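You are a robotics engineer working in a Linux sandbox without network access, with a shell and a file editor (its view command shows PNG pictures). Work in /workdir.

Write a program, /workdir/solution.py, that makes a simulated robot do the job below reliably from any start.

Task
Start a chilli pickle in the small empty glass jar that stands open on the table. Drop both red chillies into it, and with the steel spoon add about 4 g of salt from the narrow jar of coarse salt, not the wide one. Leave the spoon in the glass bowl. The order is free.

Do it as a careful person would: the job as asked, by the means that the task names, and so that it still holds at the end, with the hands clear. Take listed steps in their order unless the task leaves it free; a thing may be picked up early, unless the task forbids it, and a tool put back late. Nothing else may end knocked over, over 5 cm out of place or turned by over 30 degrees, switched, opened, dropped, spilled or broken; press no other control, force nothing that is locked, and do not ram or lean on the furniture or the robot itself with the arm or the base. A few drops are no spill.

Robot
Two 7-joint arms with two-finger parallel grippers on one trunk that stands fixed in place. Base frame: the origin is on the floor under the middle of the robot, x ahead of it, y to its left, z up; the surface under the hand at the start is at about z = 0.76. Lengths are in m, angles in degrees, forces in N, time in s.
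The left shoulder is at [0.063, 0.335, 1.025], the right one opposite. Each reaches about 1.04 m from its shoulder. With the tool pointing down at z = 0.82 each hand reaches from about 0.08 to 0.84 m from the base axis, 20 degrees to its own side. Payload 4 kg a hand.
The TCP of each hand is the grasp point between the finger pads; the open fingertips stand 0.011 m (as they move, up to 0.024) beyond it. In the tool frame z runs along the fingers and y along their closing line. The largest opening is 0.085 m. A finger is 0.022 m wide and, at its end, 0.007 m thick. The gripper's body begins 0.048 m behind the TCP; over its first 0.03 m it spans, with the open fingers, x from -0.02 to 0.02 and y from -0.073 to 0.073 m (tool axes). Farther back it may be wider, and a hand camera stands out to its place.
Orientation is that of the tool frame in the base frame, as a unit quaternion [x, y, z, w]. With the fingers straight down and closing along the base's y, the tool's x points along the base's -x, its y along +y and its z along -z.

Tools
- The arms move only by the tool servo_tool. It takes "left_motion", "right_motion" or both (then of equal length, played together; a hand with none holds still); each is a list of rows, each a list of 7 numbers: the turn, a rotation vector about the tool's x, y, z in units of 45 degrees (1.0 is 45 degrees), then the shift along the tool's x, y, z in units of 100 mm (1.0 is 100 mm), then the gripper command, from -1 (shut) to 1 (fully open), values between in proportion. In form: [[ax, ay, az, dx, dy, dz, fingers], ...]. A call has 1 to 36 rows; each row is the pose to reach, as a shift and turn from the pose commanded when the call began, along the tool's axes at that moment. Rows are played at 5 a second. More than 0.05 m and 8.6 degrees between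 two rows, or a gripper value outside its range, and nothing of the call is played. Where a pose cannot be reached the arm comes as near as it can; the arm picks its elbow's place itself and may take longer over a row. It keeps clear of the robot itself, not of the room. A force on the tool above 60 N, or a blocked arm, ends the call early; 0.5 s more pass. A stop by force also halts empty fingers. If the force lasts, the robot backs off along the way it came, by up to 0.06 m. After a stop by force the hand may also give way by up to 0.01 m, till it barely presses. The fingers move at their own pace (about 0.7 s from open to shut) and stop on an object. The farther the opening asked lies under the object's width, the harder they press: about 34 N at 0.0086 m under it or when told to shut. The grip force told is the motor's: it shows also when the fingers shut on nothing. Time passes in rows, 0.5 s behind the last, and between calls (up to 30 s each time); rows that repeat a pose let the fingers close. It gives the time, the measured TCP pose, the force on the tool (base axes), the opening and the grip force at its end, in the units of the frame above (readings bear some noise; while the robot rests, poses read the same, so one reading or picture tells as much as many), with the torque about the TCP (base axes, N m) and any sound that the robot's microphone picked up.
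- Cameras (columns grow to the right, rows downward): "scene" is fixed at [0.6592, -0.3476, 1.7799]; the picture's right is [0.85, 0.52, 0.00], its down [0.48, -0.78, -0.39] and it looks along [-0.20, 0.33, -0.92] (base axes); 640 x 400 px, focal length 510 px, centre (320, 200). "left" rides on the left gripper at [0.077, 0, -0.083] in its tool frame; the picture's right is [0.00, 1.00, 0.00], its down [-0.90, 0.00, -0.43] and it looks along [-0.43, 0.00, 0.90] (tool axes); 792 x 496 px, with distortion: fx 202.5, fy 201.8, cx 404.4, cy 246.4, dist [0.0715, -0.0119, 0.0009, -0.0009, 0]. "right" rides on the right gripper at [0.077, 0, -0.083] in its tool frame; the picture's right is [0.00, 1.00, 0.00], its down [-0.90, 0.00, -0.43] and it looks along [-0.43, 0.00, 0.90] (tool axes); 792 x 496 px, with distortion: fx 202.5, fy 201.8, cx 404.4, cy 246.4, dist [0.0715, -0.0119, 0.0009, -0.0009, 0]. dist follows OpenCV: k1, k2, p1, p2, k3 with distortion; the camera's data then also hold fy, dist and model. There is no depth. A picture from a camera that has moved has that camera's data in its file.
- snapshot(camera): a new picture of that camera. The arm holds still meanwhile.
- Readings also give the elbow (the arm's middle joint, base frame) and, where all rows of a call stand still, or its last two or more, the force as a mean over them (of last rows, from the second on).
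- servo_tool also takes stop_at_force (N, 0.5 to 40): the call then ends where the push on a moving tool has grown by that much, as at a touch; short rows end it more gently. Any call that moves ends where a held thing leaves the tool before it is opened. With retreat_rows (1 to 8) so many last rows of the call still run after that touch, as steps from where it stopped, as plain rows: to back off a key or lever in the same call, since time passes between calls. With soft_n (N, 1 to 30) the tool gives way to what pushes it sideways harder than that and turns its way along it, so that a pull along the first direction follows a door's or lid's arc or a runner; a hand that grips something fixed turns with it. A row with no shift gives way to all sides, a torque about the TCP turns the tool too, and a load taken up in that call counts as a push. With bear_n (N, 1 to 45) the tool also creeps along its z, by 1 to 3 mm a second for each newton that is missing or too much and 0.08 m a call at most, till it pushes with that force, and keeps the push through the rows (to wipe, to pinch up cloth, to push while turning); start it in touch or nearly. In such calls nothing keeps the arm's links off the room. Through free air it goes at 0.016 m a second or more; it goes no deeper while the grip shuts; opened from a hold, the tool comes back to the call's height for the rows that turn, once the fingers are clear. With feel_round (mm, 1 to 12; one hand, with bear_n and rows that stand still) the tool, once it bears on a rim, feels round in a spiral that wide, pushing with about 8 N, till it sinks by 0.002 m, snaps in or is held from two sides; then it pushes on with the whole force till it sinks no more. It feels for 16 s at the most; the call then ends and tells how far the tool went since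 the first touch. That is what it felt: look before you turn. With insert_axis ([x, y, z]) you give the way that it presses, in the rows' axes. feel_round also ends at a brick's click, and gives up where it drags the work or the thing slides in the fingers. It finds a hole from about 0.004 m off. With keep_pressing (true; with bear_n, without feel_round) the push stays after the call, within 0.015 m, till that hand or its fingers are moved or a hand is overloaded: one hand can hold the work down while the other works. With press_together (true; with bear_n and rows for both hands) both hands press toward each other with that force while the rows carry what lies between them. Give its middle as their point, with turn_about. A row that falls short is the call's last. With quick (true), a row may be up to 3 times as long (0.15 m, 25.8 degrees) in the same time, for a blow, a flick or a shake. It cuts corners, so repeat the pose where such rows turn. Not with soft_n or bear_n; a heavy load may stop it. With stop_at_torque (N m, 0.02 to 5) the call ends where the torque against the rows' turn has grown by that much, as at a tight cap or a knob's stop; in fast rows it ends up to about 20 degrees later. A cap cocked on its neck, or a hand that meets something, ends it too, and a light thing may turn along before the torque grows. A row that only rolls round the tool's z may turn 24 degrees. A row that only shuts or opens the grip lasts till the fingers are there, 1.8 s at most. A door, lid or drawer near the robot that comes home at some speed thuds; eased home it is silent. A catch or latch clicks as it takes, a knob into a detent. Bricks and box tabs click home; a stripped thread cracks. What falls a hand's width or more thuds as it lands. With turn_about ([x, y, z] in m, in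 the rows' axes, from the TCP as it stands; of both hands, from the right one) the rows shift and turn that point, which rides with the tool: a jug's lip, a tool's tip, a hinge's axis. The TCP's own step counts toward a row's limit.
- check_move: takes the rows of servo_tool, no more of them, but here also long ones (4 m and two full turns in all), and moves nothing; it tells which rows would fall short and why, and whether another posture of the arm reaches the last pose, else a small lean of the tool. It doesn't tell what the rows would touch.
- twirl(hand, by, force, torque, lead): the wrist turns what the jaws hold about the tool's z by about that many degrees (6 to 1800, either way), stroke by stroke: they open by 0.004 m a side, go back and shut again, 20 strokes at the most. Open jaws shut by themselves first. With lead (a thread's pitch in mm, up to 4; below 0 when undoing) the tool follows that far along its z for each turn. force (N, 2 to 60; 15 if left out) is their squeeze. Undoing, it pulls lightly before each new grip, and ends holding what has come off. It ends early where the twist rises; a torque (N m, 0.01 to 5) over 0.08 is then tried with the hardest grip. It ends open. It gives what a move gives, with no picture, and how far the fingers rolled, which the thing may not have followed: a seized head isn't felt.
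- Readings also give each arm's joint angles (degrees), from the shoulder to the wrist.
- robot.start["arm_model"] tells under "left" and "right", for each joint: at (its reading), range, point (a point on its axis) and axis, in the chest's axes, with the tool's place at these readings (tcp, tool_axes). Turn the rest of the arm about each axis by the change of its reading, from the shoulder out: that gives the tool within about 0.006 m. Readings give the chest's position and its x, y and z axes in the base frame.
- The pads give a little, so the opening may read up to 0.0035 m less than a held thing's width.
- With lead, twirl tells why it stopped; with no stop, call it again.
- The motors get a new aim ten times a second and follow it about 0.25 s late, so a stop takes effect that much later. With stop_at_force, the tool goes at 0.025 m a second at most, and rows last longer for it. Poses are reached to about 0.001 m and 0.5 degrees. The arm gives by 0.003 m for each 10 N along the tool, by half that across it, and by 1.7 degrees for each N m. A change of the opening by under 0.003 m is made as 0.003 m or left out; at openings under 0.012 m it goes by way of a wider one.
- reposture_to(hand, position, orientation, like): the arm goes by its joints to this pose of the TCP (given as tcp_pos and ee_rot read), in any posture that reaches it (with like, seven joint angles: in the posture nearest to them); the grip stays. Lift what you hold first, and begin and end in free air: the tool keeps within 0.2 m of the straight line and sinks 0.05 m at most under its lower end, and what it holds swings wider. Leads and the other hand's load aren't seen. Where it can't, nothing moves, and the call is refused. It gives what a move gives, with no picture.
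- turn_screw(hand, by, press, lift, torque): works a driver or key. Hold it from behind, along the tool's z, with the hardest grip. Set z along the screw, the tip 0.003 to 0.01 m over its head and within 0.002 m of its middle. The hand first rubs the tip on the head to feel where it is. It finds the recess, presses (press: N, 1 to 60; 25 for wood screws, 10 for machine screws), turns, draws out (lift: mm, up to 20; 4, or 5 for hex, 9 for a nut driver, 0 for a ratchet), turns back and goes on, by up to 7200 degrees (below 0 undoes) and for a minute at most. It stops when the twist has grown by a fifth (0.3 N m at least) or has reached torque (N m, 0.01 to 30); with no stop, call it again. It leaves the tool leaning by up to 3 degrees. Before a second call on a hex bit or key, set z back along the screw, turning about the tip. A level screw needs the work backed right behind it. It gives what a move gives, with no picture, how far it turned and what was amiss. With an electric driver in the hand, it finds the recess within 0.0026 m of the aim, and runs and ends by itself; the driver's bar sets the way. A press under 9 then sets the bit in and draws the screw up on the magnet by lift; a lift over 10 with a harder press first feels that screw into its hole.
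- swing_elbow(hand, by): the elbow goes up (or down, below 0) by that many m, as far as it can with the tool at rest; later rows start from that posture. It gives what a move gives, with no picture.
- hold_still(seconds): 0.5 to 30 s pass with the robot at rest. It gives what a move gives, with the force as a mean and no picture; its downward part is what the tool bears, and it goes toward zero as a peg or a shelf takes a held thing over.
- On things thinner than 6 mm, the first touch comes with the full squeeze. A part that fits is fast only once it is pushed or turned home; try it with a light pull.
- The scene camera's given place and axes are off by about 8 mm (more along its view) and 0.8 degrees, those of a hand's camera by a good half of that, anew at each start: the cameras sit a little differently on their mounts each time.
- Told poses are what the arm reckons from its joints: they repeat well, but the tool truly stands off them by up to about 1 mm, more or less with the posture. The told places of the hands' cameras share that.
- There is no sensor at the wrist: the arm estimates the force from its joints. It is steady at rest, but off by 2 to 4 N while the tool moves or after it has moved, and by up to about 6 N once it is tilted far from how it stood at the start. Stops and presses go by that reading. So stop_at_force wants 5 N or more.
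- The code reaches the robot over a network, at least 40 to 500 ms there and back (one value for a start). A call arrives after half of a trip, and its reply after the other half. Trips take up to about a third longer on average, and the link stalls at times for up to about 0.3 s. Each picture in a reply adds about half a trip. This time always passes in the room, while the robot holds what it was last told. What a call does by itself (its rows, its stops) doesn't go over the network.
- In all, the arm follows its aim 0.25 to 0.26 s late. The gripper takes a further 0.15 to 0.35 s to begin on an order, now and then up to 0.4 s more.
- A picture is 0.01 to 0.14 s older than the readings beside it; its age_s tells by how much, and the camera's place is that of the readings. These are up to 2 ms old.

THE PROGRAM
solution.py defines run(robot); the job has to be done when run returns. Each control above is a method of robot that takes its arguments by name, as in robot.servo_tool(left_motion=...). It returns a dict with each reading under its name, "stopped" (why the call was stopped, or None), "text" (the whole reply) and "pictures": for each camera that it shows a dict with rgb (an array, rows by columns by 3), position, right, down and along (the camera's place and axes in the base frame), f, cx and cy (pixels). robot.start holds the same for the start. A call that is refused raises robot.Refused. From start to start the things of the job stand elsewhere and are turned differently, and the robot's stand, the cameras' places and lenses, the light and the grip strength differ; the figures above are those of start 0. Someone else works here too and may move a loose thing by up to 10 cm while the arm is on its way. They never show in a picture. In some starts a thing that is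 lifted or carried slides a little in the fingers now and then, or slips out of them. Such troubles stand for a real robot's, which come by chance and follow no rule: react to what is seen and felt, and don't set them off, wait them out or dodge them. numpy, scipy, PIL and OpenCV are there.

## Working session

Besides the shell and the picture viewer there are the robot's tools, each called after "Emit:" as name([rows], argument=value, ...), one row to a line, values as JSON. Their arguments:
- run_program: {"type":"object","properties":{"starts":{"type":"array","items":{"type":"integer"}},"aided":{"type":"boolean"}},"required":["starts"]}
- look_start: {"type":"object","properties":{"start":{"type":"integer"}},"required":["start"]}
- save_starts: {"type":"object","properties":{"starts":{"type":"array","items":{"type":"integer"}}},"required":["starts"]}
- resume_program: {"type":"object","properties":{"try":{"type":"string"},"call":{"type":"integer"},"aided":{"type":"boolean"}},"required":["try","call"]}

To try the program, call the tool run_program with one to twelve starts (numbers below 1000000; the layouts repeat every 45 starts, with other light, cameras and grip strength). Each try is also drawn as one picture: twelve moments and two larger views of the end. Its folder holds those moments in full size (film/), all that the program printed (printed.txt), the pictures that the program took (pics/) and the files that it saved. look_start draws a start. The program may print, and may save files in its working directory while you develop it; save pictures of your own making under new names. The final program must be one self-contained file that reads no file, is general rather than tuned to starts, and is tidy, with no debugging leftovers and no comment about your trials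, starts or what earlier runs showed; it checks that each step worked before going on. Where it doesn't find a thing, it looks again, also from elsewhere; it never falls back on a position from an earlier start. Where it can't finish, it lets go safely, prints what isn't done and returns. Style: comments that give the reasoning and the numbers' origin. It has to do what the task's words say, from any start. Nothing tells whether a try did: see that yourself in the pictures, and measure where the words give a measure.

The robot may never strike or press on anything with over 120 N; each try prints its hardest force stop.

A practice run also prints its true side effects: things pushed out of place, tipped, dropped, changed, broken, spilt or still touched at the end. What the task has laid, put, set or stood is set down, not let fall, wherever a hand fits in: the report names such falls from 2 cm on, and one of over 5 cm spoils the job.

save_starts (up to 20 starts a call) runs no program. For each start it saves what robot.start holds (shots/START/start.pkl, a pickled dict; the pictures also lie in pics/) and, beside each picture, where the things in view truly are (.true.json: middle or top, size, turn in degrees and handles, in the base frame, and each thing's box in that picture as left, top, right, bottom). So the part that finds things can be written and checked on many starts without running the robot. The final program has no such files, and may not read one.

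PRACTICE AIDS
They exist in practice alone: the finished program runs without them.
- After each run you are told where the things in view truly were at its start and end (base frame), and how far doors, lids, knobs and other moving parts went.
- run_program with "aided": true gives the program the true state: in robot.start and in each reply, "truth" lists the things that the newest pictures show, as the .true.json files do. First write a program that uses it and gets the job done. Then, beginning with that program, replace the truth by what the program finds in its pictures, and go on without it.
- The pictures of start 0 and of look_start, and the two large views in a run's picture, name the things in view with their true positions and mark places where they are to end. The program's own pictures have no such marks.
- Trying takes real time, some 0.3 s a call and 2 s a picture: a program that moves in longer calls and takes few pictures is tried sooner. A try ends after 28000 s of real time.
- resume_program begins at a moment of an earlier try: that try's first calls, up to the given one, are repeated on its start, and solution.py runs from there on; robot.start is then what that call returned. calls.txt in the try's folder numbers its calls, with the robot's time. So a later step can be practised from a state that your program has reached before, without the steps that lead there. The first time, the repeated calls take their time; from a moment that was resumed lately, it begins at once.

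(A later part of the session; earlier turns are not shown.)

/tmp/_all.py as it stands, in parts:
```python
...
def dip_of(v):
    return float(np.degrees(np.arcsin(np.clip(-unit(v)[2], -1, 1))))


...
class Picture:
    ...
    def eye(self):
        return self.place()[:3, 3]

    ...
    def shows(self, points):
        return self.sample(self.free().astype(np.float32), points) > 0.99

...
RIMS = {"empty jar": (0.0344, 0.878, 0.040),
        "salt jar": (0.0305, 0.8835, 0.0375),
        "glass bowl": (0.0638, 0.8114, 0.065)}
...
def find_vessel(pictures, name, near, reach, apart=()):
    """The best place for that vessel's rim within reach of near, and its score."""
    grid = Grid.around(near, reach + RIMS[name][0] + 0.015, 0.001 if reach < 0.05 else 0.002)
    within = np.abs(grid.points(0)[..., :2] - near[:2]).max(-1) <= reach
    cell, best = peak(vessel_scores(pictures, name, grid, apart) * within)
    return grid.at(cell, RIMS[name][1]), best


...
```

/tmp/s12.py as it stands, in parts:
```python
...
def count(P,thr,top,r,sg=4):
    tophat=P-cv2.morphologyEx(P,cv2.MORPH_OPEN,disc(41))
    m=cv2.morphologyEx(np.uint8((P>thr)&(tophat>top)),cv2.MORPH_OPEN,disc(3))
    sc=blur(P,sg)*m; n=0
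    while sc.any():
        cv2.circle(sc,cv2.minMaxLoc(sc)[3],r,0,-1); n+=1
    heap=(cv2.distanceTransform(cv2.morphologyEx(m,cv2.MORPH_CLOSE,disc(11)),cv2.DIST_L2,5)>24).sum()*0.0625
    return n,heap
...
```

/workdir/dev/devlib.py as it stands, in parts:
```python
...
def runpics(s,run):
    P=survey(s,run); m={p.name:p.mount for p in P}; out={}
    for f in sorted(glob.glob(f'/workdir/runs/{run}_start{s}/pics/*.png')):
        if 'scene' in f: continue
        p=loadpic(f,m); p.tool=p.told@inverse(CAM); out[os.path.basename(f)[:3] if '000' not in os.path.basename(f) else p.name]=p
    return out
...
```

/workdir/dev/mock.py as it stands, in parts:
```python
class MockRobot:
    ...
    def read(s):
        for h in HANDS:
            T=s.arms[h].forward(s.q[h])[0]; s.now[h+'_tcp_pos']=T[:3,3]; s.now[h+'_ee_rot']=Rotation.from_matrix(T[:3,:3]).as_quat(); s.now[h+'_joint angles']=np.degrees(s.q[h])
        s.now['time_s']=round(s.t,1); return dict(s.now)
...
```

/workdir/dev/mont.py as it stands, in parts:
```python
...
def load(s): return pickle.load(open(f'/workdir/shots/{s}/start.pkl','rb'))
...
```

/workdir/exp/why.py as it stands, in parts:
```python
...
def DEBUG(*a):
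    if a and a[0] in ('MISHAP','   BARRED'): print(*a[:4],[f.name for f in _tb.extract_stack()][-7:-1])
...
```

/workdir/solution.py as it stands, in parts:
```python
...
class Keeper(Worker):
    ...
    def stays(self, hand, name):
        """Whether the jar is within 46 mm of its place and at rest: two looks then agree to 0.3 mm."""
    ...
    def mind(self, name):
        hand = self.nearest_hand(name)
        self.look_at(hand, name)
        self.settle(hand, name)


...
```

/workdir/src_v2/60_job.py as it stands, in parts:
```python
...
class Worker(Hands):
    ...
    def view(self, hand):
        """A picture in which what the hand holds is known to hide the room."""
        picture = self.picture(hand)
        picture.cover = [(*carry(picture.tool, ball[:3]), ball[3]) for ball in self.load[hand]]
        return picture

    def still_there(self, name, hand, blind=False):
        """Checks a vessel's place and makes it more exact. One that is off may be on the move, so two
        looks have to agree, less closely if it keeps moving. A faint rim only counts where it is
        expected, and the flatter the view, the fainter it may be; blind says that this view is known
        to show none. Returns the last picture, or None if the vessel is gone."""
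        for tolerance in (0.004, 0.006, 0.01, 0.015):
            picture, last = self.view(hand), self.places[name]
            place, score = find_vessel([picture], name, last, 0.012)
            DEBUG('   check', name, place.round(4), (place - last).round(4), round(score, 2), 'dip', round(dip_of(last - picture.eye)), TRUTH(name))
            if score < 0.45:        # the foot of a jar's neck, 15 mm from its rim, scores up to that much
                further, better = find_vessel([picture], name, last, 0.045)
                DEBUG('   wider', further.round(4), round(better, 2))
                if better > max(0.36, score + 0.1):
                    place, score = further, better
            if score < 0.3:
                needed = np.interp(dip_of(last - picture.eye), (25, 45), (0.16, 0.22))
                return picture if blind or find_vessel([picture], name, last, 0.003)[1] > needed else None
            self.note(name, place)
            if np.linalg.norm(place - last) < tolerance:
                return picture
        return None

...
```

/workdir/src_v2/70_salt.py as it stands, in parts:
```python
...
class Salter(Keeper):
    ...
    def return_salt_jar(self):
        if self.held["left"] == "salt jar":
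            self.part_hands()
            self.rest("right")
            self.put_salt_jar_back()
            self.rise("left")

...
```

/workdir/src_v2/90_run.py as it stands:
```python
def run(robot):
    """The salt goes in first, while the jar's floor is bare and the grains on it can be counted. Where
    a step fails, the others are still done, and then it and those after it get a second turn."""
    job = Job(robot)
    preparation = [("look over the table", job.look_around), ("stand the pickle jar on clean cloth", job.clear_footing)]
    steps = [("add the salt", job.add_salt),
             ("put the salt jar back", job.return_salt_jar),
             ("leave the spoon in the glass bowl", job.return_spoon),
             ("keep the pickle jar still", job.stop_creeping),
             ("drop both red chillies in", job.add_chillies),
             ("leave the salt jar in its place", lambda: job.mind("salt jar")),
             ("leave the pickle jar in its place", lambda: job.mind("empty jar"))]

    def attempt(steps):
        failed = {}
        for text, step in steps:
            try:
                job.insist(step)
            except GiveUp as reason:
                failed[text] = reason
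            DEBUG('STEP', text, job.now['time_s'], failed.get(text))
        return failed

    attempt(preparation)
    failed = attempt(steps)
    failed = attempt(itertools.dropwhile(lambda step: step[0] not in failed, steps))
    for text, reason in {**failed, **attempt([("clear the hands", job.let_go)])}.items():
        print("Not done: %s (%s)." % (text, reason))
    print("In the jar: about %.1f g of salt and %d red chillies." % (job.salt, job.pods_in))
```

```bash
cd /workdir && python3 - <<'E'
import json,glob,numpy as np
for s in (16,25,18):
    seen={}
    for f in sorted(glob.glob(f'shots/{s}/pics/*.true.json'))+sorted(glob.glob(f'shots/{s}/*.true.json')):
        d=json.load(open(f))
        things=d if isinstance(d,list) else d.get('things',d)
        for t in things:
            seen[t['name']]=t
    print(s)
    for n,t in seen.items():
        c=np.array(t.get('centre',t.get('middle',t.get('top'))))
        if any(k in n for k in ('chil','jar','spoon','bowl')):
            print('  ',n,c, 'L %.3f R %.3f'%tuple(np.linalg.norm(c-np.array([0.063,y,1.025])) for y in (0.335,-0.335)), {k:v for k,v in t.items() if k in ('turn','size','yaw','turn_deg')})
E
cat runs/037_start106/printed.txt; cat dev/floor.py | head -40; ls /tmp/*.py | tail -40
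```

```text
16
   chilli [ 1.193 -0.643  0.764] L 1.517 R 1.200 {'size': [0.02, 0.094, 0.01], 'yaw': 99.0}
   empty jar [ 0.999 -0.22   0.819] L 1.108 R 0.965 {'size': [0.08, 0.08, 0.118], 'yaw': 1.0}
   spoon [ 0.84  -0.217  0.8  ] L 0.979 R 0.817 {'size': [0.168, 0.037, 0.014], 'yaw': 103.0}
   salt jar [0.982 0.174 0.821] L 0.955 R 1.070 {'size': [0.076, 0.076, 0.123], 'yaw': 164.0}
   glass bowl [ 0.842 -0.262  0.787] L 1.010 R 0.818 {'size': [0.129, 0.127, 0.053], 'yaw': 0.0}
   steel bowl [ 0.555 -0.07   0.815] L 0.671 R 0.597 {'size': [0.116, 0.113, 0.11], 'yaw': 0.0}
25
   chilli [ 1.377 -0.496  0.764] L 1.576 R 1.349 {'size': [0.02, 0.094, 0.01], 'yaw': -66.0}
   empty jar [ 0.992 -0.015  0.819] L 1.014 R 1.004 {'size': [0.08, 0.08, 0.118], 'yaw': -85.0}
   spoon [ 0.84  -0.117  0.8  ] L 0.927 R 0.838 {'size': [0.168, 0.037, 0.014], 'yaw': 103.0}
   salt jar [0.87  0.256 0.821] L 0.836 R 1.021 {'size': [0.076, 0.076, 0.123], 'yaw': 0.0}
   glass bowl [ 0.842 -0.162  0.787] L 0.954 R 0.833 {'size': [0.129, 0.127, 0.053], 'yaw': 0.0}
18
   chilli [ 0.835 -0.459  0.764] L 1.138 R 0.824 {'size': [0.02, 0.094, 0.01], 'yaw': 97.0}
   empty jar [0.996 0.13  0.819] L 0.977 R 1.063 {'size': [0.08, 0.08, 0.118], 'yaw': -10.0}
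   spoon [0.794 0.172 0.8  ] L 0.782 R 0.918 {'size': [0.168, 0.037, 0.014], 'yaw': 58.0}
   salt jar [1.008 0.481 0.821] L 0.978 R 1.265 {'size': [0.076, 0.076, 0.123], 'yaw': 98.0}
   glass bowl [0.764 0.139 0.787] L 0.766 R 0.879 {'size': [0.129, 0.127, 0.053], 'yaw': -45.0}
Trying again: the right hand has no clear way to the place.
Trying again: the right hand has no clear way to the place.
Trying again: 1 out of reach.
Trying again: 1 out of reach.
Trying again: the right hand has no clear way to the place.
Trying again: the right hand has no clear way to the place.
Trying again: 1 out of reach.
Trying again: 1 out of reach.
Not done: add the salt (the right hand has no clear way to the place).
Not done: drop both red chillies in (1 out of reach).
In the jar: about 0.0 g of salt and 1 red chillies.
"""floor.py RUN COLS start[:index] ... : the jar's floor in the last picture taken straight down into it (tidy builds)"""
exec(open('/workdir/dev/devlib.py').read()); DEBUG=lambda *a:None
run=sys.argv[1]; ims=[]
for a in sys.argv[3:]:
    s,*k=map(int,a.split(':')); P=runpics(s,run); tops=[]
    for n,p in P.items():
        if p.name!='right' or not 0.985<p.eye[2]<1.1: continue
        if abs(p.tool[2,1])<0.5: continue       # rolled, as for the top views
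        p.opening=0.002
        place,score=find_vessel([p],'empty jar',p.eye,0.04)
        if score>0.35 and np.linalg.norm((p.eye-place)[:2])<0.025: tops.append((n,p,place))
    print(s,[(n,round(salt_by_colour(p,pl),2),round(salt_by_change(p,tops[0][1],pl),2) if n!=tops[0][0] else 0) for n,p,pl in tops])
    if not tops: continue
    n,p,rim=tops[k[0] if k else -1]
    pts=Grid.around(rim,0.04,0.000125).points(JAR_FLOOR)
    g=cv2.remap(p.rgb,p.project(pts).astype(np.float32),None,cv2.INTER_LANCZOS4).astype(np.float32)[...,1:].mean(2)
    lo,hi=np.percentile(g,20),np.percentile(g,99.7); g=np.dstack([np.clip((g-lo)/(hi-lo),0,1)*255]*3).astype(np.uint8).copy()
    cv2.putText(g,'%d:%s'%(s,n),(5,20),0,0.6,(255,255,0),2); ims.append(g)
save(tile(ims,int(sys.argv[2])))
/tmp/s10.py
/tmp/s11.py
/tmp/s12.py
/tmp/s13.py
/tmp/s2.py
/tmp/s3.py
/tmp/s4.py
/tmp/s5.py
/tmp/s6.py
/tmp/s7.py
/tmp/s8.py
/tmp/s9.py
/tmp/sau.py
/tmp/sau2.py
/tmp/sau3.py
/tmp/sp.py
/tmp/sp2.py
/tmp/sv.py
/tmp/sv2.py
/tmp/sv3.py
/tmp/sv4.py
/tmp/sv5.py
/tmp/sv6.py
/tmp/t.py
/tmp/t2.py
/tmp/tidy.py
/tmp/tr.py
/tmp/trk.py
/tmp/trk2.py
/tmp/v.py
/tmp/v1.py
/tmp/v108.py
/tmp/v108b.py
/tmp/v2.py
/tmp/v3.py
/tmp/vis.py
/tmp/w.py
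/tmp/w2.py
/tmp/w3.py
/tmp/w4.py
```

```bash
cd /workdir && sed -n 1,260p src/70_salt.py
```

```text
# ---------------------------------------------------------------- the salt

SALT_WANTED = 4.0
SPOON_BALLS = [(0, 0, z, 0.008) for z in (0.06, 0.08, 0.1)] + [(-0.004, 0, z, 0.017) for z in (0.128, 0.153)]
JAR_TILT = 75               # the salt heaps at about 45 degrees, so it gathers at the low wall and stays in
JAR_ROLL = 50               # about the jar's axis, which brings the left camera over its mouth
UPRIGHT, DRAWN_BACK, JUST_SHORT, OVER_SPOON = range(4)      # the jar's poses at the place of scooping
SHOW = (0.018, 0.006, -10)  # where in the salt jar's mouth the spoon is shown to the left camera
GRAMS_PER_DEPTH = 500       # each mm that the spoon goes further into the heap loads half a gram


def spoon_at(place, azimuth, dip, roll=0.0):
    """Pose of the spoon with its tip at that place."""
    R = axes(heading(azimuth, dip), UP) @ turn([0, 0, 1], roll)
    return pose(place - R @ SPOON_TIP, R)


def spoon_in_jar(jar, depth, low, slant, roll=0.0):
    """Pose of the spoon in the tilted jar: its tip so deep under the rim and so far from the axis
    toward the low wall, its handle steeper than the axis by slant."""
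    axis = jar[:3, 2]
    down = -unit(UP - axis * axis[2])
    return spoon_at(jar[:3, 3] - depth * axis + low * down, azimuth_of(-axis), dip_of(-axis) + slant, roll)


def from_behind(spoon):
    """The right hand looks with its camera on top, rolls, and takes the handle's last 40 mm by its flat
    faces. It closes 2 mm high and 1.5 degrees flatter, so it lifts the spoon and doesn't lever it on the rim."""
    in_line = spoon @ pose((0.002, 0, 0.017), turn([0, 1, 0], 1.5))
    grip = in_line @ BY_THE_FACES
    return [shifted(back(in_line, 0.075), 0.02 * UP), back(grip, 0.05), grip, shifted(back(grip, 0.01), 0.09 * UP)]


class Salter(Keeper):
    """The salt lies 90 mm down in a jar with a mouth of 56 mm, where a spoon can't be levelled. So the
    left hand tilts that jar toward the spoon in the right hand."""

    def __init__(self, robot):
        super().__init__(robot)
        self.salt = 0.0             # grams in the pickle jar
        self.spooned = 0.0          # grams that were seen on the spoon on their way there
        self.bare = None            # picture of its floor without salt and its place then; () if none was to be had
        self.heap = 0.0655          # depth under the tilted jar's rim at which the spoon meets salt
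        self.home = None            # pose in which the salt jar stood
        self.slide = np.zeros(3)    # from there to where it left the table
        self.station = None         # its poses for scooping
        self.jar_fit = 0.34         # least score at which the jar is taken as seen in the hand
        self.spoon = None           # pose of the spoon in the glass bowl, as long as that is known

    # -- the spoon

    def see_spoon(self, pictures):
        spoon, fit = find_leaning_spoon(pictures, self.place("glass bowl"))
        self.spoon = spoon if fit > 0.22 else None
        for along in (0, 0.03) * (fit > 0.22):
            self.room.clear(carry(spoon, (0, 0, along)), 0.035)
        return self.spoon is not None

    def look_for_spoon(self):
        """The free hands look into the glass bowl, then again from elsewhere."""
        for hand in HANDS:
            self.rise(hand)
        for more, dip in ((0, 50), (35, 35)):
            pictures = []
            for hand in (h for h in HANDS if not self.held[h]):
                pictures.append(self.look_at(hand, "glass bowl", more * (1 if hand == "right" else -1), dip))
                if self.see_spoon(pictures):
                    return
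                self.rest(hand)
        raise GiveUp("the spoon is not to be seen in the glass bowl")

    def spoon_still_there(self, hand):
        """A last look before the fingers go to the handle."""
        picture = self.still_there("glass bowl", hand)
        if not picture:
            self.spoon = None
            self.find_again("glass bowl", hand)
        return bool(picture) and self.see_spoon([picture])

    def turn_spoon(self, turns):
        """The left hand, or else the right one, pinches the handle by its edges and turns the spoon round in its
        bowl by one of these (penalty, degrees). It comes from above, or from behind where the bowl is far."""
        def keys(by, dip, side, swing):
            outward = azimuth_of(-self.spoon[:3, 2])
            z = heading(outward, dip)
            grip = pose(carry(self.spoon, (0, 0, 0.029)) - 0.014 * z, axes(z, side * heading(outward, dip - 90)))
            steps = np.linspace(0, by, 1 + int(np.ceil(abs(by) / swing)))
            arc = [swung(shifted(grip, 0.012 * UP), self.places["glass bowl"], UP, step) for step in steps]
            # From here the bowl shows clear of the fingers.
            view = shifted(back(grip, 0.08), 0.02 * UP - 0.07 * heading(outward) * (side > 0))
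            return [view, back(grip, 0.06), grip, *arc,
                    shifted(arc[-1], -0.0115 * UP), shifted(back(arc[-1], 0.05), 0.04 * UP)]

        ways = [(penalty + abs(dip - 70) / 10 + (side < 0), (by, dip, side))
                for penalty, by in turns for dip in (50, 60, 70, 85, 105, 125, 145) for side in (1, -1)]
        options = [(penalty, keys(*way, 30)) for penalty, way in ways]
        hand = "left" if self.rank("left", options, 0.085, ("glass bowl", "right")) else "right"
        self.make_way(OTHER[hand], self.places["glass bowl"])
        index = self.go_best(hand, options, opening=0.085, skip=("glass bowl",))
        planned = self.spoon
        if not self.spoon_still_there(hand) or gap(planned, self.spoon)[0] > 0.025:
            return
        _, over, grip, *arc, down, away = keys(*ways[index][1], 7.5)
        spoon, self.spoon = self.spoon, None
        self.go(hand, over, opening=0.036, step=0.015)
        self.go(hand, grip, step=0.015)
        self.grasp(hand, "spoon", (0.009, 0.016), inverse(grip) @ spoon, [])
        self.go(hand, arc[0], step=0.006)
        self.go(hand, *arc[1:], swing=8)
        self.go(hand, down, step=0.004)
        self.release(hand, 0.036)
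        self.go(hand, away)
        self.spoon = swung(spoon, self.places["glass bowl"], UP, ways[index][1][0])

    def take_spoon(self):
        """The scoop needs the spoon in line with the right hand. Where its handle points away from
        that hand, it is turned first."""
        for _ in range(7):
            if self.spoon is None:
                self.look_for_spoon()
            bowl = self.places["glass bowl"]
            off = wrap(azimuth_of(self.arms["right"].shoulder - bowl) - azimuth_of(-self.spoon[:3, 2]))
            turns = [0] + [wrap(off + more) for more in range(-45, 46, 15)]
            options = [(abs(wrap(by - off)) / 15, from_behind(swung(self.spoon, bowl, UP, by))) for by in turns]
            ranked = self.rank("right", options, 0.036, ("glass bowl", "left"))
            if not ranked:
                raise GiveUp("the right hand cannot get at the spoon")
            costs = {turns[index]: cost for cost, index, _ in ranked[::-1]}
            if costs.get(0, np.inf) > ranked[0][0] + 8:
                good = sorted(costs, key=costs.get)[:3]
                whole = [(costs[by] + abs(way) / 90, way) for by in good for way in (by, by - 360 * np.sign(by))]
                partly = [(30 + abs(by) * (1 - part) / 4, part * by) for _, by in whole[:2] for part in (0.35, 0.6)]
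                self.turn_spoon(whole + partly)
                continue
            self.make_way("left", bowl)
            planned = self.spoon
            self.go_best("right", [(0, from_behind(planned))], opening=0.036, skip=("glass bowl",))
            if self.spoon_still_there("right") and gap(planned, self.spoon)[0] < 0.025:
                spoon, self.spoon = self.spoon, None
                _, near, grip, up = from_behind(spoon)
                self.go("right", near, grip, step=0.015, swing=8.2)
                self.grasp("right", "spoon", (0.0008, 0.004), pose((0, 0, -0.017)) @ inverse(BY_THE_FACES), SPOON_BALLS)
                self.on_spoon = 0.0
                return self.go("right", up, step=0.02)
        raise GiveUp("the spoon could not be taken")

    def see_held_spoon(self, picture):
        """The handle slides and turns between the pads now and then. Returns whether they still have
        25 mm of it, and it still lies along them."""
        for more in (0, 12, -12, 24, -24):
            guess = swung(self.in_hand["right"], np.array([0, 0, 0.01]), [0, 1, 0], more)
            seen, fit = fit_held_spoon(picture, self.tool("right"), guess)
            if fit > (0.3 if more else 0.22):
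                self.hold("right", seen)
                break
        held = self.in_hand["right"]
        return held[2, 3] < 0 and abs(carry(held, (0, 0, 0.025))[0]) < 0.009 and held[2, 2] > np.cos(np.radians(13))

    def show_spoon(self):
        """The right camera cannot see the spoon past its own finger, so the free left hand looks at it."""
        self.rise("right")
        self.go_best("right", [(0, [self.holding("right", spoon_at(np.array([0.64, 0.03, 1.0]), 75, 5))])])
        self.rise("left")
        return all(map(self.see_held_spoon, self.look_from([("left", (0.60, 0.04, 1.07), -10, 45)])))

    def lay_spoon_down(self):
        """Leans the spoon in the glass bowl, 1 mm over where it will rest and with its tip 4 mm short of
        the far wall, so that it doesn't push the bowl."""
        def options(bowl):
            toward = azimuth_of(self.arms["right"].shoulder - bowl)
            found = []
            for more in range(-45, 46, 15):
                rest = leaning(bowl, np.array([[toward + more, 0, SPOON_OVERHANG + 0.004, 0.001]]))[0]
                grip = self.holding("right", rest)
                found.append((abs(more) / 15, [shifted(back(grip, 0.01), 0.09 * UP), shifted(grip, 0.015 * UP), grip,
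                                               back(grip, 0.055), from_behind(rest)[0]]))
            return found

        self.show_spoon()
        self.rest("left")
        index, _ = self.come_to("right", "glass bowl", options, skip=("glass bowl",))
        _, near, grip, *away = options(self.places["glass bowl"])[index][1]
        self.go("right", near, step=0.02)
        self.go("right", grip, step=0.005)
        self.release("right", 0.036)
        self.go("right", *away, step=0.025, swing=8.2)
        self.spoon_still_there("right")

    # -- the salt jar

    def slide_for(self, rim, azimuth):
        """Beyond 0.9 m the shoulder can barely lift the full jar, so that is first drawn in along the
        table. None where something stands in the way."""
        ray = (rim - self.arms["left"].shoulder) * [1, 1, 0]
        slide = -max(0, np.linalg.norm(ray) - 0.895) / (unit(ray) @ heading(azimuth)) * heading(azimuth)
        foot = np.array([[[*(rim + slide)[:2], TABLE + 0.04, 0.04]]])
        return None if slide.any() and self.room.crowding(foot, 0.005, ("salt jar",)).max() > 0 else slide

    def take_salt_jar(self):
        """From the side and low down, near its centre of mass, where the 3.5 N of its weight cannot
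        turn it between the pads. The palm stays just clear of the glass. Where it can, the hand comes
        from a little higher, where its camera sees the rim against the salt."""
        def standing(rim, grip):
            return pose([*rim[:2], TABLE + JAR_HEIGHT], axes(UP, grip[:3, 2]))

        def options(rim):
            toward = azimuth_of(rim - self.arms["left"].shoulder)
            found = []
            for more, dip, rise in itertools.product(range(-60, 61, 12), (20, 26), (0.0, 0.05)):
                short, slide = 0.002 if dip == 20 else 0.0055, self.slide_for(rim, toward + more)
                grip = pose([*rim[:2], TABLE + 0.052] - short * heading(toward + more),
                            axes(heading(toward + more, dip), UP))
                drawn = shifted(grip, 0.002 * UP + (0 if slide is None else slide))
                held = inverse(standing(rim, grip)) @ grip
                keys = [shifted(back(grip, 0.095), (0.015 + rise) * UP), shifted(back(grip, 0.055), rise / 2 * UP),
                        grip, drawn, shifted(drawn, 0.14 * UP), *[jar @ held for jar in self.station_at(0.62, 0.18, 0)]]
                found.append((abs(more) / 25 + (dip - 20) / 2 - rise * 40 + 20 * (slide is None), keys))
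            return found

        self.rise("left")
        index, _ = self.come_to("left", "salt jar", options, closer=1, opening=0.085, skip=("salt jar",))
        _, near, grip, drawn, up, *_ = options(self.places["salt jar"])[index][1]
        self.go("left", near, grip, step=0.015)
        jar, self.home = standing(self.places["salt jar"], grip), standing(self.homes["salt jar"], grip)
        self.slide = (drawn - grip + jar - self.home)[:3, 3] * [1, 1, 0]
        self.grasp("left", "salt jar", (0.069, 0.079), inverse(grip) @ jar, [(0, 0, -0.085, 0.04), (0, 0, -0.03, 0.04)])
        self.station = None
        self.room.glass.pop("salt jar", None)
        self.go("left", *line(grip, drawn, 0.012), up, step=0.02)

    def see_held_jar(self):
        """Whether the jar shows where it should be in the hand. In poor light the score is lower
        throughout, so the same low score is not doubted twice."""
        seen, fit = fit_held_jar(self.picture("left"), self.in_hand["left"])
        if fit < self.jar_fit or abs(self.opening("left") - self.width["left"]) > 0.004:
            self.jar_fit = min(self.jar_fit, max(0.85 * fit, 0.24))
            return False
        self.hold("left", seen)
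        return True

    def jar_sits_well(self):
        """A jar that has slid far would lead the spoon's handle against the left camera."""
        if not self.see_held_jar():
            return False
        camera = carry(inverse(self.in_hand["left"]), (0.077, 0, -0.083))
        DEBUG('   camera in jar frame', camera.round(4))
        return camera[0] < -0.035 and camera[2] < 0.05

    def jar_stage(self):
        gaps = [gap(self.aim["left"], self.holding("left", jar)) for jar in self.station]
        return int(np.argmin(np.dot(gaps, (1, 0.003))))

    def move_jar(self, stage):
        """Along the station's poses, from the one that the jar is nearest to."""
        keys, now = [self.holding("left", jar) for jar in self.station], self.jar_stage()
        way = keys[now + 1:stage + 1] if stage > now else keys[stage:now][::-1]
        self.go("left", *way or [keys[stage]], step=0.02, swing=6)
```

```bash
cd /workdir && cat /tmp/trk.py; echo ------; cat /tmp/trk2.py; echo -----; grep -n "snapshot" runs/037_start98/calls.txt | sed -n 140,260p | cut -c1-100
```

```text
exec(open('/workdir/dev/devlib.py').read()); DEBUG=lambda *a:None
ims=[]
for s,name,a,b,last in ((98,'salt jar',(0.796,0.047),(0.783,0.111),70),(99,'empty jar',(0.819,0.101),(0.846,0.168),45)):
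    P=runpics(s,'037'); z=RIMS[name][1]; A=np.array([*a,z]); B=np.array([*b,z]); c=(A+B)/2; row=[]
    for n,p in P.items():
        if not n.isdigit() or int(n)>last or not p.shows(np.array([A,B])).any(): continue
        d=np.linalg.norm(p.eye-c); u,v=p.project((c-0.03*UP)[None])[0].astype(int); r=int(0.11*202/d)
        if u-r<0 or v-r<0 or u+r>792 or v+r>496: continue
        sc=240/(2*r); im=cv2.resize(p.rgb[v-r:v+r,u-r:u+r],(240,240),interpolation=cv2.INTER_CUBIC).copy()
        draw(im,p,circle(A,RIMS[name][0],n=14),(0,255,0),sc,(u-r,v-r)); draw(im,p,circle(B,RIMS[name][0],n=14),(0,200,255),sc,(u-r,v-r))
        cv2.putText(im,'%d:%s%s'%(s,n,p.name[0]),(3,16),0,0.55,(255,255,0),2); row.append(im)
    ims+=row[:16]+[np.zeros((240,240,3),np.uint8)]*((-len(row[:16]))%8)
save(tile(ims,8))
------
exec(open('/workdir/dev/devlib.py').read()); DEBUG=lambda *a:None
ims=[]
s,name,a,b=98,'salt jar',(0.796,0.047),(0.783,0.111)
P=runpics(s,'037'); z=RIMS[name][1]; A=np.array([*a,z]); B=np.array([*b,z]); c=(A+B)/2
for n,p in P.items():
    if not n.isdigit() or int(n)<63: continue
    d=np.linalg.norm(p.eye-c); u,v=p.project((c-0.03*UP)[None])[0].astype(int); r=min(200,int(0.12*202/d))
    if not(0<u<792 and 0<v<496) or (c-p.eye)@p.told[:3,2]<0: continue
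    big=cv2.copyMakeBorder(p.rgb,200,200,200,200,0)
    sc=240/(2*r); im=cv2.resize(big[v-r+200:v+r+200,u-r+200:u+r+200],(240,240),interpolation=cv2.INTER_CUBIC).copy()
    draw(im,p,circle(A,RIMS[name][0],n=14),(0,255,0),sc,(u-r,v-r)); draw(im,p,circle(B,RIMS[name][0],n=14),(0,200,255),sc,(u-r,v-r))
    cv2.putText(im,'%s%s'%(n,p.name[0]),(3,16),0,0.55,(255,255,0),2); ims.append(im)
print(len(ims)); save(tile(ims,8))
-----
```

```bash
cd /workdir && sed -n 260,530p src/70_salt.py
```

```text
    def part_hands(self):
        """The jar draws back from the spoon, which first comes to the middle of its mouth."""
        if self.held["left"] and self.station and self.jar_stage() > DRAWN_BACK:
            if self.held["right"] and gap(self.aim["right"], *self.in_jar(self.station[-1], SHOW))[0] > 0.005:
                self.go("right", *self.in_jar(self.station[-1], SHOW), step=0.01, swing=5)
            self.move_jar(DRAWN_BACK)

    def put_salt_jar_back(self):
        """To the place and the turn that it had. It is lowered till the table takes it: the last 8 mm
        by feel, or the last 90 where it may hang lower in the hand than it did."""
        def over(height):
            return self.holding("left", shifted(self.home, self.slide + height * UP))

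        if self.station:
            self.move_jar(UPRIGHT)
            self.station = None
            self.go_best("left", [(0, [over(0.15)])], steady=True)
        sure = self.see_held_jar()
        self.go("left", over(0.09), step=0.025)
        if sure:
            self.go("left", over(0.025), step=0.025)
            self.see_held_jar()
            self.go("left", over(0.006), step=0.008)
        self.move("left", over(-0.002), step=0.002 if sure else 0.004, stop_at_force=8)
        DEBUG('   set down', sure, self.now['stopped'], (self.tool('left') @ self.in_hand['left'])[:3, 3] - self.home[:3, 3], self.now['left_contact_force'])
        if np.linalg.norm(self.slide) > 0.005:
            steps = 0.0015 * UP, 0.0015 * UP - self.slide, -self.slide
            self.move("left", *[shifted(self.tool("left"), by) for by in steps], step=0.012)
        place = carry(self.tool("left"), self.in_hand["left"][:3, 3])
        self.release("left", 0.085)
        self.note("salt jar", place)
        here = self.aim["left"]
        self.go("left", back(here, 0.055), shifted(back(here, 0.095), 0.065 * UP), step=0.02)
        self.still_there("salt jar", "left")

    # -- scooping

    def station_at(self, x, y, more):
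        """Poses of the jar at a place for scooping: upright, tilted but drawn back, and in two steps
        pushed over the spoon. It tilts toward the right hand."""
        middle = np.array([x, y, 1.01])
        forward = azimuth_of(middle - self.arms["left"].shoulder) + more
        upright = pose(middle + 0.06 * UP, axes(UP, heading(forward)))
        tilted = swung(upright, middle, heading(forward), JAR_TILT)
        tilted = swung(tilted, middle, tilted[:3, 2], -JAR_ROLL)
        away = 0.13 * heading(forward + 90)
        return shifted(upright, away), shifted(tilted, away), back(tilted, 0.027), tilted

    def in_jar(self, jar, *keys):
        return [self.holding("right", spoon_in_jar(jar, *key)) for key in keys]

    def scoop_keys(self, jar, depth):
        """The tip slides along the low wall, 4 mm over the glass, and rises out of the heap."""
        return self.in_jar(jar, (0.045, 0.016, 15), (0.058, 0.0295, 15), (depth, 0.0295, 15),
                           (depth - 0.002, 0.012, 0), (0.068, -0.004, -10), SHOW)

    def shed_keys(self, jar, roll):
        return self.in_jar(jar, (0.068, 0, -5), (0.068, 0, -5, -roll), (0.068, 0, -5), SHOW)

    def work_keys(self, jar):
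        return self.in_jar(jar, SHOW) + self.scoop_keys(jar, 0.08) + self.shed_keys(jar, 60)

    def go_to_station(self):
        """The place where both arms move most freely, and that leaves the right one's way to the pickle jar clear."""
        stations = [self.station_at(x, y, more)
                    for x in (0.54, 0.62, 0.70) for y in (0.08, 0.16, 0.24) for more in (-15, 0, 15)]
        lane = np.linspace(self.arms["right"].shoulder, self.places["empty jar"])[:, :2]
        costs = 50 * np.maximum(0, 0.2 - cKDTree(lane).query([jars[DRAWN_BACK][:2, 3] for jars in stations])[0])
        for hand, options in (("left", [[self.holding("left", jar) for jar in jars] for jars in stations]),
                              ("right", [self.work_keys(jars[-1]) for jars in stations])):
            costs += self.effort(hand, [route([self.aim[hand]] + keys, 0.04, 12) for keys in options], HANDS)
        DEBUG('   stations', np.sort(costs)[:6].round(1), stations[np.argmin(costs)][-1][:3, 3].round(2), round(azimuth_of(stations[np.argmin(costs)][0][:3, 0])))
        if costs.min() >= 100:
            raise GiveUp("the two hands have no place to work together")
        self.station = stations[np.argmin(costs)]
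        self.go("left", *[self.holding("left", jar) for jar in self.station[:2]], swing=6)

    def spoon_to_station(self):
        """With salt on the spoon the arm cannot change its posture, so that has to suit the way on to the
        pickle jar, too. It is changed at the hand's resting place, well clear of the other hand."""
        keys, dumps = self.work_keys(self.station[-1]), self.dump_options(self.places["empty jar"])
        onward = [keys + dumps[index][1][:2] for _, index, _ in self.rank("right", dumps, skip=("empty jar",))[:6]]
        for plans in ([keys], onward):
            if not any(self.can("right", plan) for plan in plans):
                options = [(0, [REST["right"] @ BY_THE_FACES] + plan) for plan in plans]
                if plans is onward and not (options and self.rank("right", options)):
                    return
                self.go_best("right", options)
            if gap(self.aim["right"], keys[0])[0] > 0.0005:
                self.go("right", keys[0])
                self.raise_elbow("right")

    def bring_spoon(self):
        """The spoon waits where the jar's mouth will come. The jar stops just short of it, where the left
        camera sees the spoon's point. Returns whether the spoon still lies well in the hand."""
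        self.spoon_to_station()
        self.move_jar(JUST_SHORT)
        if not self.see_held_spoon(self.picture("left")):
            return False
        self.go("right", *self.in_jar(self.station[-1], SHOW))
        self.move_jar(OVER_SPOON)
        return True

    def weigh_by_eye(self, heaped):
        picture = self.picture("left")
        self.see_held_spoon(picture)
        grams = salt_on_spoon(picture, self.tool("right") @ self.in_hand["right"], heaped)
        DEBUG('   LOAD', heaped, round(grams, 2), self.now['time_s'])
        return grams

    def fill_spoon(self, least, most):
        """Scoops deeper while there is too little, and tips some back while there is too much. A spoon
        rolled by 42 degrees keeps about 3 g, at 54 next to nothing."""
        jar, aim = self.station[-1], (least + most) / 2 if most < 2 else 0.85 * most
        load, roll = self.weigh_by_eye(False), 0
        for remaining in range(10)[::-1]:
            if load < least and remaining > 1:
                depth = float(np.clip(self.heap + (aim - load / 2) / GRAMS_PER_DEPTH, 0.061, 0.081))
                keys = self.scoop_keys(jar, depth)
                way = (route([self.aim["right"]] + keys[:2], 0.012, 6) + route(keys[1:5], 0.006, 5)
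                       + line(*keys[4:], 0.012))
                if not self.play("right", way):
                    self.feel("right", False)
                    self.go("right", *keys[3:], step=0.006, swing=5)
                before, load, roll = load, self.weigh_by_eye(True), 0
                self.heap = depth - (load - before / 2) / GRAMS_PER_DEPTH + 0.001 * (load < before + 0.1)
                DEBUG('   scooped', round(depth, 4), 'heap', round(self.heap, 4))
            elif load > most:
                roll = max(roll + 3, np.interp(aim, (0.4, 1.5, 3.0, 4.0), (51, 47, 42, 38))) if remaining else 70
                self.go("right", *self.shed_keys(jar, roll), step=0.017, swing=7.5)
                load = self.weigh_by_eye(False)
                DEBUG('   shed', roll)
            else:
                break
        self.on_spoon = load

    # -- into the pickle jar

    def dump_options(self, rim):
        """The spoon first tips its point up, so that the salt rolls back to its middle. Then it goes down into
        the jar as it tips forward, its point 7 mm from the far wall and its handle 4 mm over the near rim: the
        grains slide off 30 to 60 mm deep. From the rim's height they would hit the floor hard enough to jolt
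        the jar along. Rows: the tip's place ahead of, left of and over the mouth's middle; dip; roll."""
        found = []
        toward = azimuth_of(rim - self.arms["right"].shoulder)
        for more, steep, lifted in itertools.product(range(-15, 76, 15), (52, 44, 36), (-16, -6, 5)):
            half, full = (0.003 - 0.0605 * np.tan(np.radians(dip)) for dip in (15 + steep / 2, steep))
            rows = ((0.06, 0.03, 0.125 - 0.003 * lifted, lifted, 0), (0.06, 0.03, 0.11, 5, 0), (0.022, 0, 0.013, 7, 0),
                    (0.024, 0, -0.005, 15, 0), (0.025, 0, -0.018, 23, 0), (0.029, 0, -0.032, 30, 0),
                    (0.030, 0, half, 15 + steep / 2, 0), (0.030, 0, full, steep, 0),
                    (0.025, 0, full + 0.015, steep, -35), (0.023, 0, full + 0.018, steep, -70),
                    (0.018, 0, 0.03, steep, -70))
            level = axes(UP, heading(toward + more))
            keys = [spoon_at(rim + level @ place, toward + more, dip, roll) for *place, dip, roll in rows]
            penalty = abs(more - 40) / 25 + (52 - steep) / 3 + (lifted + 16) / 3
            found.append((penalty, [self.holding("right", key) for key in keys]))
        return found

    def empty_spoon(self):
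        index, _ = self.come_to("right", "empty jar", self.dump_options, closer=1, skip=("empty jar",),
                                steady=True, step=0.025, swing=5)
        _, _, over, *inside, out = self.dump_options(self.places["empty jar"])[index][1]
        way = line(self.aim["right"], over, 0.02) + route([over] + inside, 0.022, 8.2) + line(inside[-1], out, 0.02)
        self.go("right", *way, swing=8.3)
        load, self.on_spoon = self.on_spoon, 0.0
        self.salt, self.spooned = self.salt + load, self.spooned + load
        self.count_salt()
        DEBUG('   SALT load %.2f spooned %.2f total %.2f' % (load, self.spooned, self.salt), self.now['time_s'])

    def bring_salt(self):
        """Where the left hand bars the way to the pickle jar, it has to be freed before it can step aside."""
        try:
            self.empty_spoon()
        except GiveUp:
            self.return_salt_jar()
            raise

    def top_views(self, rim):
        """Poses from which the right camera sees the jar's whole floor through its mouth, past the fingers."""
        toward = azimuth_of(rim - self.arms["right"].shoulder)
        mount = inverse(self.pictures[1].tool) @ self.pictures[1].place()
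        found = []
        slants, heights = ((33, 62), (42, 70)), (1.0, 1.04, 1.09)
        for more, (dip, roll), side, z in itertools.product(range(-30, 61, 15), slants, (-1, 1), heights):
            R = axes(heading(toward + more, dip), UP) @ turn([0, 0, 1], side * roll)
            eye = np.array([*rim[:2], z]) - 0.012 * heading(toward + more)
            found.append((abs(more - 20) / 30 + (z - 1) * 60, [pose(eye - R @ mount[:3, 3], R)]))
        return found

    def look_into_jar(self, views):
        """A picture of the pickle jar's floor and the jar's place, or () where the camera cannot be brought
        over it. From more than 22 mm off its axis the neck hides part of the floor."""
        for _ in range(3):
            try:
                self.go_best("right", views(self.places["empty jar"]), steady=True)
            except GiveUp:
                break
            TAG('count')
            picture = self.view("right")
            place, score = find_vessel([picture], "empty jar", self.places["empty jar"], 0.04)
            DEBUG('   top view', place.round(4), round(score, 2), TRUTH('empty jar'))
            if score < 0.35:
                self.find_again("empty jar", "right")
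                continue
            self.note("empty jar", place)
            if np.linalg.norm((picture.eye - place)[:2]) < 0.022:
                return picture, place
        return ()

    def count_salt(self):
        """Corrects the estimate by a count in the jar, seen just as its bare floor was if that can be. The count
        is twice as exact as the guess on the spoon, less so where the jar has shifted to other cloth. It is never
        let stray far from that guess, so that one which misses grains cannot go on asking for more."""
        if not self.bare:
            return
        bare, stood = self.bare
        seen = self.look_into_jar(lambda rim: [(-20, [shifted(bare.tool, rim - stood)])] + self.top_views(rim))
        if seen:
            picture, rim = seen
            alike = np.interp(gap(picture.tool, bare.tool)[0], (0.01, 0.03), (1, 0))
            counts = salt_by_change(picture, bare, rim), salt_by_colour(picture, rim)
            counted = np.average(counts, weights=[1.5 * alike, 1])
            DEBUG('   counted %.2f alike %.2f (change %.2f colour %.2f)' % (counted, alike, *counts))
            self.salt += (0.6 + 0.2 * alike) * (counted - self.salt)
            self.salt = float(np.clip(self.salt, 0.7 * self.spooned, 1.5 * self.spooned))

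    def add_salt(self):
        """Salt can't be taken out again, and the amount on the spoon is known less well than that in the
        jar. So the first spoonful is a little short, and smaller ones make up for what is counted."""
        self.place("empty jar"), self.place("salt jar")
        for _ in range(40):
            self.part_hands()
            missing = SALT_WANTED - self.salt
            if missing < 0.4:
                return
            if not self.held["right"]:
                self.return_salt_jar()
                self.take_spoon()
                if not self.show_spoon():
                    self.lay_spoon_down()
            elif self.on_spoon:
                self.bring_salt()
            elif not self.held["left"]:
                self.rest("right")
                self.take_salt_jar()
            elif not self.jar_sits_well():
                self.return_salt_jar()
            elif not self.station:
                self.go_to_station()
            elif self.bare is None:
                self.bare = self.look_into_jar(self.top_views)
            elif self.bring_spoon():
                self.fill_spoon(0.65 * missing if missing > 2.5 else max(missing - 0.35, 0.15), 0.9 * missing + 0.25)
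            else:
                self.return_salt_jar()
                self.lay_spoon_down()
        raise GiveUp("only about %.1f g are in the jar" % self.salt)

    def return_salt_jar(self):
        if self.held["left"] == "salt jar":
            self.part_hands()
            self.rest("right")
            self.put_salt_jar_back()
            self.rise("left")

    def return_spoon(self):
        if self.held["right"] == "spoon":
            self.lay_spoon_down()
        if self.spoon is None:
            self.look_for_spoon()
```

```bash
cd /workdir && cat > /tmp/trk3.py <<'E'
exec(open('/workdir/dev/devlib.py').read()); DEBUG=lambda *a:None
s,name,a,b=98,'salt jar',(0.796,0.047),(0.783,0.111)
P=runpics(s,'037'); z=RIMS[name][1]; A=np.array([*a,z]); B=np.array([*b,z]); c=(A+B)/2
for n,p in P.items():
    if not n.isdigit() or int(n)<135: continue
    if not p.shows(np.array([A,B])).any(): continue
    place,score=find_vessel([p],name,c,0.1)
    print(n,p.name,'eye',p.eye.round(2),'dist %.2f'%np.linalg.norm(p.eye-c),place[:2].round(4),'%.2f'%score, 'from home %.0f mm'%(1000*np.linalg.norm(place-A)))
E
python3 /tmp/trk3.py; head -5 runs/037_start98/calls.txt; wc -l runs/037_start98/calls.txt; ls runs/037_start98/pics | tail -5
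```

```text
135 left eye [0.75 0.08 1.06] dist 0.18 [0.7399 0.0054] 0.28 from home 70 mm
138 left eye [0.75 0.07 0.94] dist 0.07 [0.7282 0.0556] 0.23 from home 68 mm
145 left eye [0.68 0.12 1.01] dist 0.17 [0.7979 0.039 ] 0.62 from home 8 mm
146 left eye [0.68 0.12 1.01] dist 0.17 [0.7982 0.0398] 0.65 from home 7 mm
151 left eye [0.6  0.04 1.18] dist 0.36 [0.7965 0.0478] 0.42 from home 1 mm
156 right eye [0.54 0.02 0.98] dist 0.28 [0.7331 0.0398] 0.13 from home 63 mm
157 right eye [0.54 0.02 0.98] dist 0.28 [0.7308 0.0395] 0.11 from home 66 mm
162 right eye [0.48 0.06 0.99] dist 0.33 [0.774  0.0578] 0.17 from home 25 mm
175 right eye [ 0.57 -0.11  1.07] dist 0.35 [0.7864 0.0723] 0.23 from home 27 mm
177 right eye [ 0.58 -0.03  0.99] dist 0.26 [0.8006 0.0809] 0.36 from home 34 mm
182 right eye [ 0.55 -0.05  1.09] dist 0.34 [0.7998 0.0902] 0.31 from home 43 mm
193 left eye [0.58 0.11 1.07] dist 0.28 [0.8015 0.1073] 0.54 from home 61 mm
195 left eye [0.59 0.02 0.99] dist 0.24 [0.8116 0.1116] 0.43 from home 66 mm
201 left eye [0.56 0.04 1.09] dist 0.32 [0.8119 0.1131] 0.47 from home 68 mm
203 left eye [0.68 0.08 1.15] dist 0.28 [0.8211 0.1117] 0.56 from home 69 mm
204 left eye [0.68 0.08 1.15] dist 0.28 [0.817  0.1102] 0.51 from home 67 mm
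206 left eye [0.72 0.08 1.09] dist 0.22 [0.8215 0.1109] 0.61 from home 69 mm
208 left eye [ 0.72 -0.    1.15] dist 0.29 [0.8241 0.1117] 0.64 from home 71 mm
210 left eye [0.71 0.15 1.15] dist 0.28 [0.8255 0.1126] 0.58 from home 72 mm
211 left eye [0.71 0.15 1.15] dist 0.28 [0.8255 0.1121] 0.64 from home 71 mm
213 left eye [0.71 0.15 1.15] dist 0.28 [0.8239 0.1207] 0.64 from home 79 mm
214 left eye [0.71 0.15 1.15] dist 0.28 [0.8292 0.1209] 0.58 from home 81 mm
217 left eye [0.77 0.14 1.03] dist 0.16 [0.8257 0.1202] 0.63 from home 79 mm
219 left eye [0.83 0.17 1.03] dist 0.18 [0.8254 0.1173] 0.65 from home 76 mm
221 left eye [0.8  0.07 1.03] dist 0.15 [0.8236 0.117 ] 0.55 from home 75 mm
223 left eye [0.83 0.12 1.03] dist 0.16 [0.8242 0.1164] 0.58 from home 75 mm
225 left eye [0.81 0.12 1.1 ] dist 0.22 [0.8277 0.1193] 0.32 from home 79 mm
227 left eye [0.83 0.12 1.02] dist 0.15 [0.8311 0.1172] 0.63 from home 78 mm
228 left eye [0.83 0.12 1.02] dist 0.15 [0.8305 0.1176] 0.68 from home 79 mm
233 left eye [0.83 0.12 1.  ] dist 0.13 [0.8299 0.1228] 0.45 from home 83 mm
237 left eye [0.81 0.13 1.02] dist 0.14 [0.7479 0.0232] 0.21 from home 54 mm
240 left eye [0.81 0.13 1.02] dist 0.14 [ 0.7476 -0.0038] 0.19 from home 70 mm
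242 left eye [0.8  0.16 1.02] dist 0.16 [0.7624 0.0862] 0.18 from home 52 mm
245 left eye [0.8  0.16 1.02] dist 0.16 [0.7717 0.0947] 0.18 from home 53 mm
247 left eye [0.78 0.11 1.02] dist 0.14 [0.7339 0.0165] 0.21 from home 69 mm
250 left eye [0.78 0.11 1.02] dist 0.14 [0.7338 0.0166] 0.22 from home 69 mm
255 left eye [0.76 0.12 1.11] dist 0.24 [0.7814 0.1102] 0.44 from home 65 mm
257 left eye [0.76 0.12 1.11] dist 0.23 [0.7813 0.1102] 0.42 from home 65 mm
260 right eye [ 0.52 -0.06  1.14] dist 0.40 [0.7819 0.1099] 0.36 from home 64 mm
261 right eye [ 0.52 -0.06  1.14] dist 0.40 [0.782  0.1097] 0.36 from home 64 mm
263 right eye [ 0.52 -0.06  1.14] dist 0.40 [0.782 0.11 ] 0.35 from home 65 mm
1 5.2 s servo_tool
2 5.4 s snapshot
3 10.6 s servo_tool
4 10.7 s snapshot
5 12.8 s servo_tool
227 runs/037_start98/calls.txt
260_right.png
261_right.json
261_right.png
263_right.json
263_right.png
```

```bash
cd /workdir && cp -r src src_v3 && python3 - <<'E'
import re
def sub(path, old, new):
    s=open(path).read(); assert s.count(old)==1,(path,old,s.count(old)); open(path,'w').write(s.replace(old,new))
sub('src/70_salt.py','''    def return_spoon(self):
''','''    def leave_salt_jar(self):
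        """It may have been set on a grain, so it is watched at once. Found far off at the end, a jar
        that has crept there could not be told from one that someone has moved."""
        self.return_salt_jar()
        if not self.stays("left", "salt jar"):
            self.mind("salt jar")

    def return_spoon(self):
''')
sub('src/90_run.py','("put the salt jar back", job.return_salt_jar)','("put the salt jar back", job.leave_salt_jar)')
sub('src/60_job.py','picture, last = self.view(hand), self.places[name]\n            place, score = find_vessel([picture], name, last, 0.012)','picture, last = self.view(hand), self.place(name)\n            place, score = find_vessel([picture], name, last, 0.012)')
E
python3 dev/strip.py solution.py; diff dev/final_v3.py solution.py; sed -n 135,165p runs/037_start98/calls.txt | tr '\n' ';'; echo; sed -n '/def let_go/,$p' src/80_chillies.py; cat dev/t.py; ls exp
```

```text
unused local survey layer
2327 lines; longest 120 ; over 130: 0 ; over 120: 0
1309c1309
<             picture, last = self.view(hand), self.places[name]
---
>             picture, last = self.view(hand), self.place(name)
2055a2056,2062
>     def leave_salt_jar(self):
>         """It may have been set on a grain, so it is watched at once. Found far off at the end, a jar
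>         that has crept there could not be told from one that someone has moved."""
>         self.return_salt_jar()
>         if not self.stays("left", "salt jar"):
>             self.mind("salt jar")
> 
2299c2306
<              ("put the salt jar back", job.return_salt_jar),
---
>              ("put the salt jar back", job.leave_salt_jar),
135 265.3 s servo_tool;136 270.6 s servo_tool;137 270.8 s snapshot;138 272.5 s servo_tool;139 274.1 s servo_tool;140 275.6 s servo_tool;141 277.6 s servo_tool;142 278.7 s servo_tool;143 283.6 s servo_tool;144 283.9 s snapshot;145 286.4 s servo_tool;146 286.5 s snapshot;147 287.5 s servo_tool;148 288.7 s servo_tool;149 290.5 s servo_tool;150 292.3 s servo_tool;151 292.5 s snapshot;152 295.2 s servo_tool;153 299.3 s servo_tool;154 299.4 s snapshot;155 301.0 s servo_tool;156 302.6 s servo_tool;157 304.8 s servo_tool;158 306.8 s servo_tool;159 307.9 s servo_tool;160 311.2 s servo_tool;161 311.4 s snapshot;162 313.9 s servo_tool;163 314.0 s snapshot;164 315.0 s servo_tool;165 316.2 s servo_tool;
    def let_go(self):
        """Whatever has gone wrong, nothing stays in the hands and they end clear of the things."""
        self.part_hands()
        if self.held["left"] and self.station:
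            self.move_jar(UPRIGHT)
            self.station = None
        for hand in HANDS:
            if self.held[hand]:
                self.lay_down(hand)
            self.rise(hand)
import sys
exec(open('/workdir/dev/devlib.py').read()); exec(open('/workdir/dev/mock.py').read()); exec(open(sys.argv[1]).read())
import traceback
if os.environ.get('Q'): DEBUG=lambda *a:print(*a) if a[0]=='STEP' and os.environ['Q']=='2' else None
if os.environ.get('V'):
    _p=Hands.play
    def _play(self,hand,path,*a,**k):
        r=_p(self,hand,path,*a,**k); T=self.tool(hand)
        print('     play',hand,len(path),T[:3,3].round(2),round(azimuth_of(T[:3,2])),round(dip_of(T[:3,2])),np.degrees(self.joints(hand)).round().astype(int).tolist(),[f.name for f in traceback.extract_stack()][2:5]); return r
    Hands.play=_play
for n in map(int,sys.argv[2:]):
    r=ROBOT=MockRobot(n); t=time.time(); print('== start',n)
    try: run(r)
    except GiveUp as e: print('GIVEUP',e, traceback.extract_tb(e.__traceback__)[1].lineno,[f.name for f in traceback.extract_tb(e.__traceback__)])
    print('t',r.t.__round__(),'reposes',r.reposes,'pics',r.pics,'cpu',round(time.time()-t,1))
chilli.py
e10.py
e12.py
fallen.py
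foot.py
foot2.py
forced.py
grip.py
none.py
repose.py
sag.py
saucer.py
slid.py
spill.py
survey.py
why.py
```

```bash
cd /workdir && cat > /tmp/trk4.py <<'E'
exec(open('/workdir/dev/devlib.py').read()); DEBUG=lambda *a:None
import re
# How does the rim of the salt jar score in the picture taken right after it is set down, and how high is the hand then?
for s in (98,99,100,101,102,103,104,105,107,108,109):
    P=runpics(s,'037'); out=[]
    for n,p in P.items():
        if not n.isdigit() or p.name!='left': continue
        T=p.tool
        if 0.89<T[2,3]<0.95 and 15<dip_of(T[:3,2])<35 and int(n)>60:
            c=T[:3,3]+0.095*T[:3,2]; c[2]=RIMS['salt jar'][1]
            place,score=find_vessel([p],'salt jar',c,0.03)
            out.append((n,round(T[2,3],3),round(score,2),round(dip_of(place-p.eye))))
    print(s,out)
E
python3 /tmp/trk4.py
```

```text
98 [('145', np.float64(0.913), 0.72, 42), ('146', np.float64(0.913), 0.72, 42), ('195', np.float64(0.892), 0.06, 40)]
99 [('129', np.float64(0.918), 0.79, 48), ('188', np.float64(0.916), 0.71, 47), ('216', np.float64(0.919), 0.7, 48), ('263', np.float64(0.916), 0.7, 47)]
100 [('062', np.float64(0.909), 0.64, 41), ('158', np.float64(0.91), 0.66, 41)]
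101 [('063', np.float64(0.909), 0.69, 41), ('149', np.float64(0.906), 0.7, 41), ('196', np.float64(0.89), 0.05, 41)]
102 [('094', np.float64(0.909), 0.76, 42), ('155', np.float64(0.916), 0.75, 44), ('184', np.float64(0.909), 0.75, 42), ('207', np.float64(0.909), 0.76, 43), ('211', np.float64(0.908), 0.74, 42), ('226', np.float64(0.949), 0.71, 50), ('231', np.float64(0.909), 0.76, 42), ('272', np.float64(0.918), 0.73, 45), ('302', np.float64(0.893), 0.08, 50)]
103 [('076', np.float64(0.919), 0.67, 48), ('151', np.float64(0.92), 0.68, 49), ('187', np.float64(0.892), 0.12, 46)]
104 [('091', np.float64(0.908), 0.71, 41), ('162', np.float64(0.918), 0.71, 45), ('209', np.float64(0.892), 0.07, 44)]
105 [('079', np.float64(0.909), 0.78, 43), ('161', np.float64(0.907), 0.75, 43)]
107 [('110', np.float64(0.91), 0.73, 40), ('122', np.float64(0.91), 0.72, 41), ('123', np.float64(0.91), 0.72, 41), ('228', np.float64(0.917), 0.75, 44)]
108 [('122', np.float64(0.909), 0.7, 41), ('150', np.float64(0.9), 0.62, 35), ('154', np.float64(0.91), 0.73, 40)]
109 [('085', np.float64(0.909), 0.68, 42), ('157', np.float64(0.911), 0.67, 43)]
```

```bash
cd /workdir && cp solution.py dev/final_v4.py && python3 -c "import ast;ast.parse(open('solution.py').read())"
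```

```text
(no output)
```

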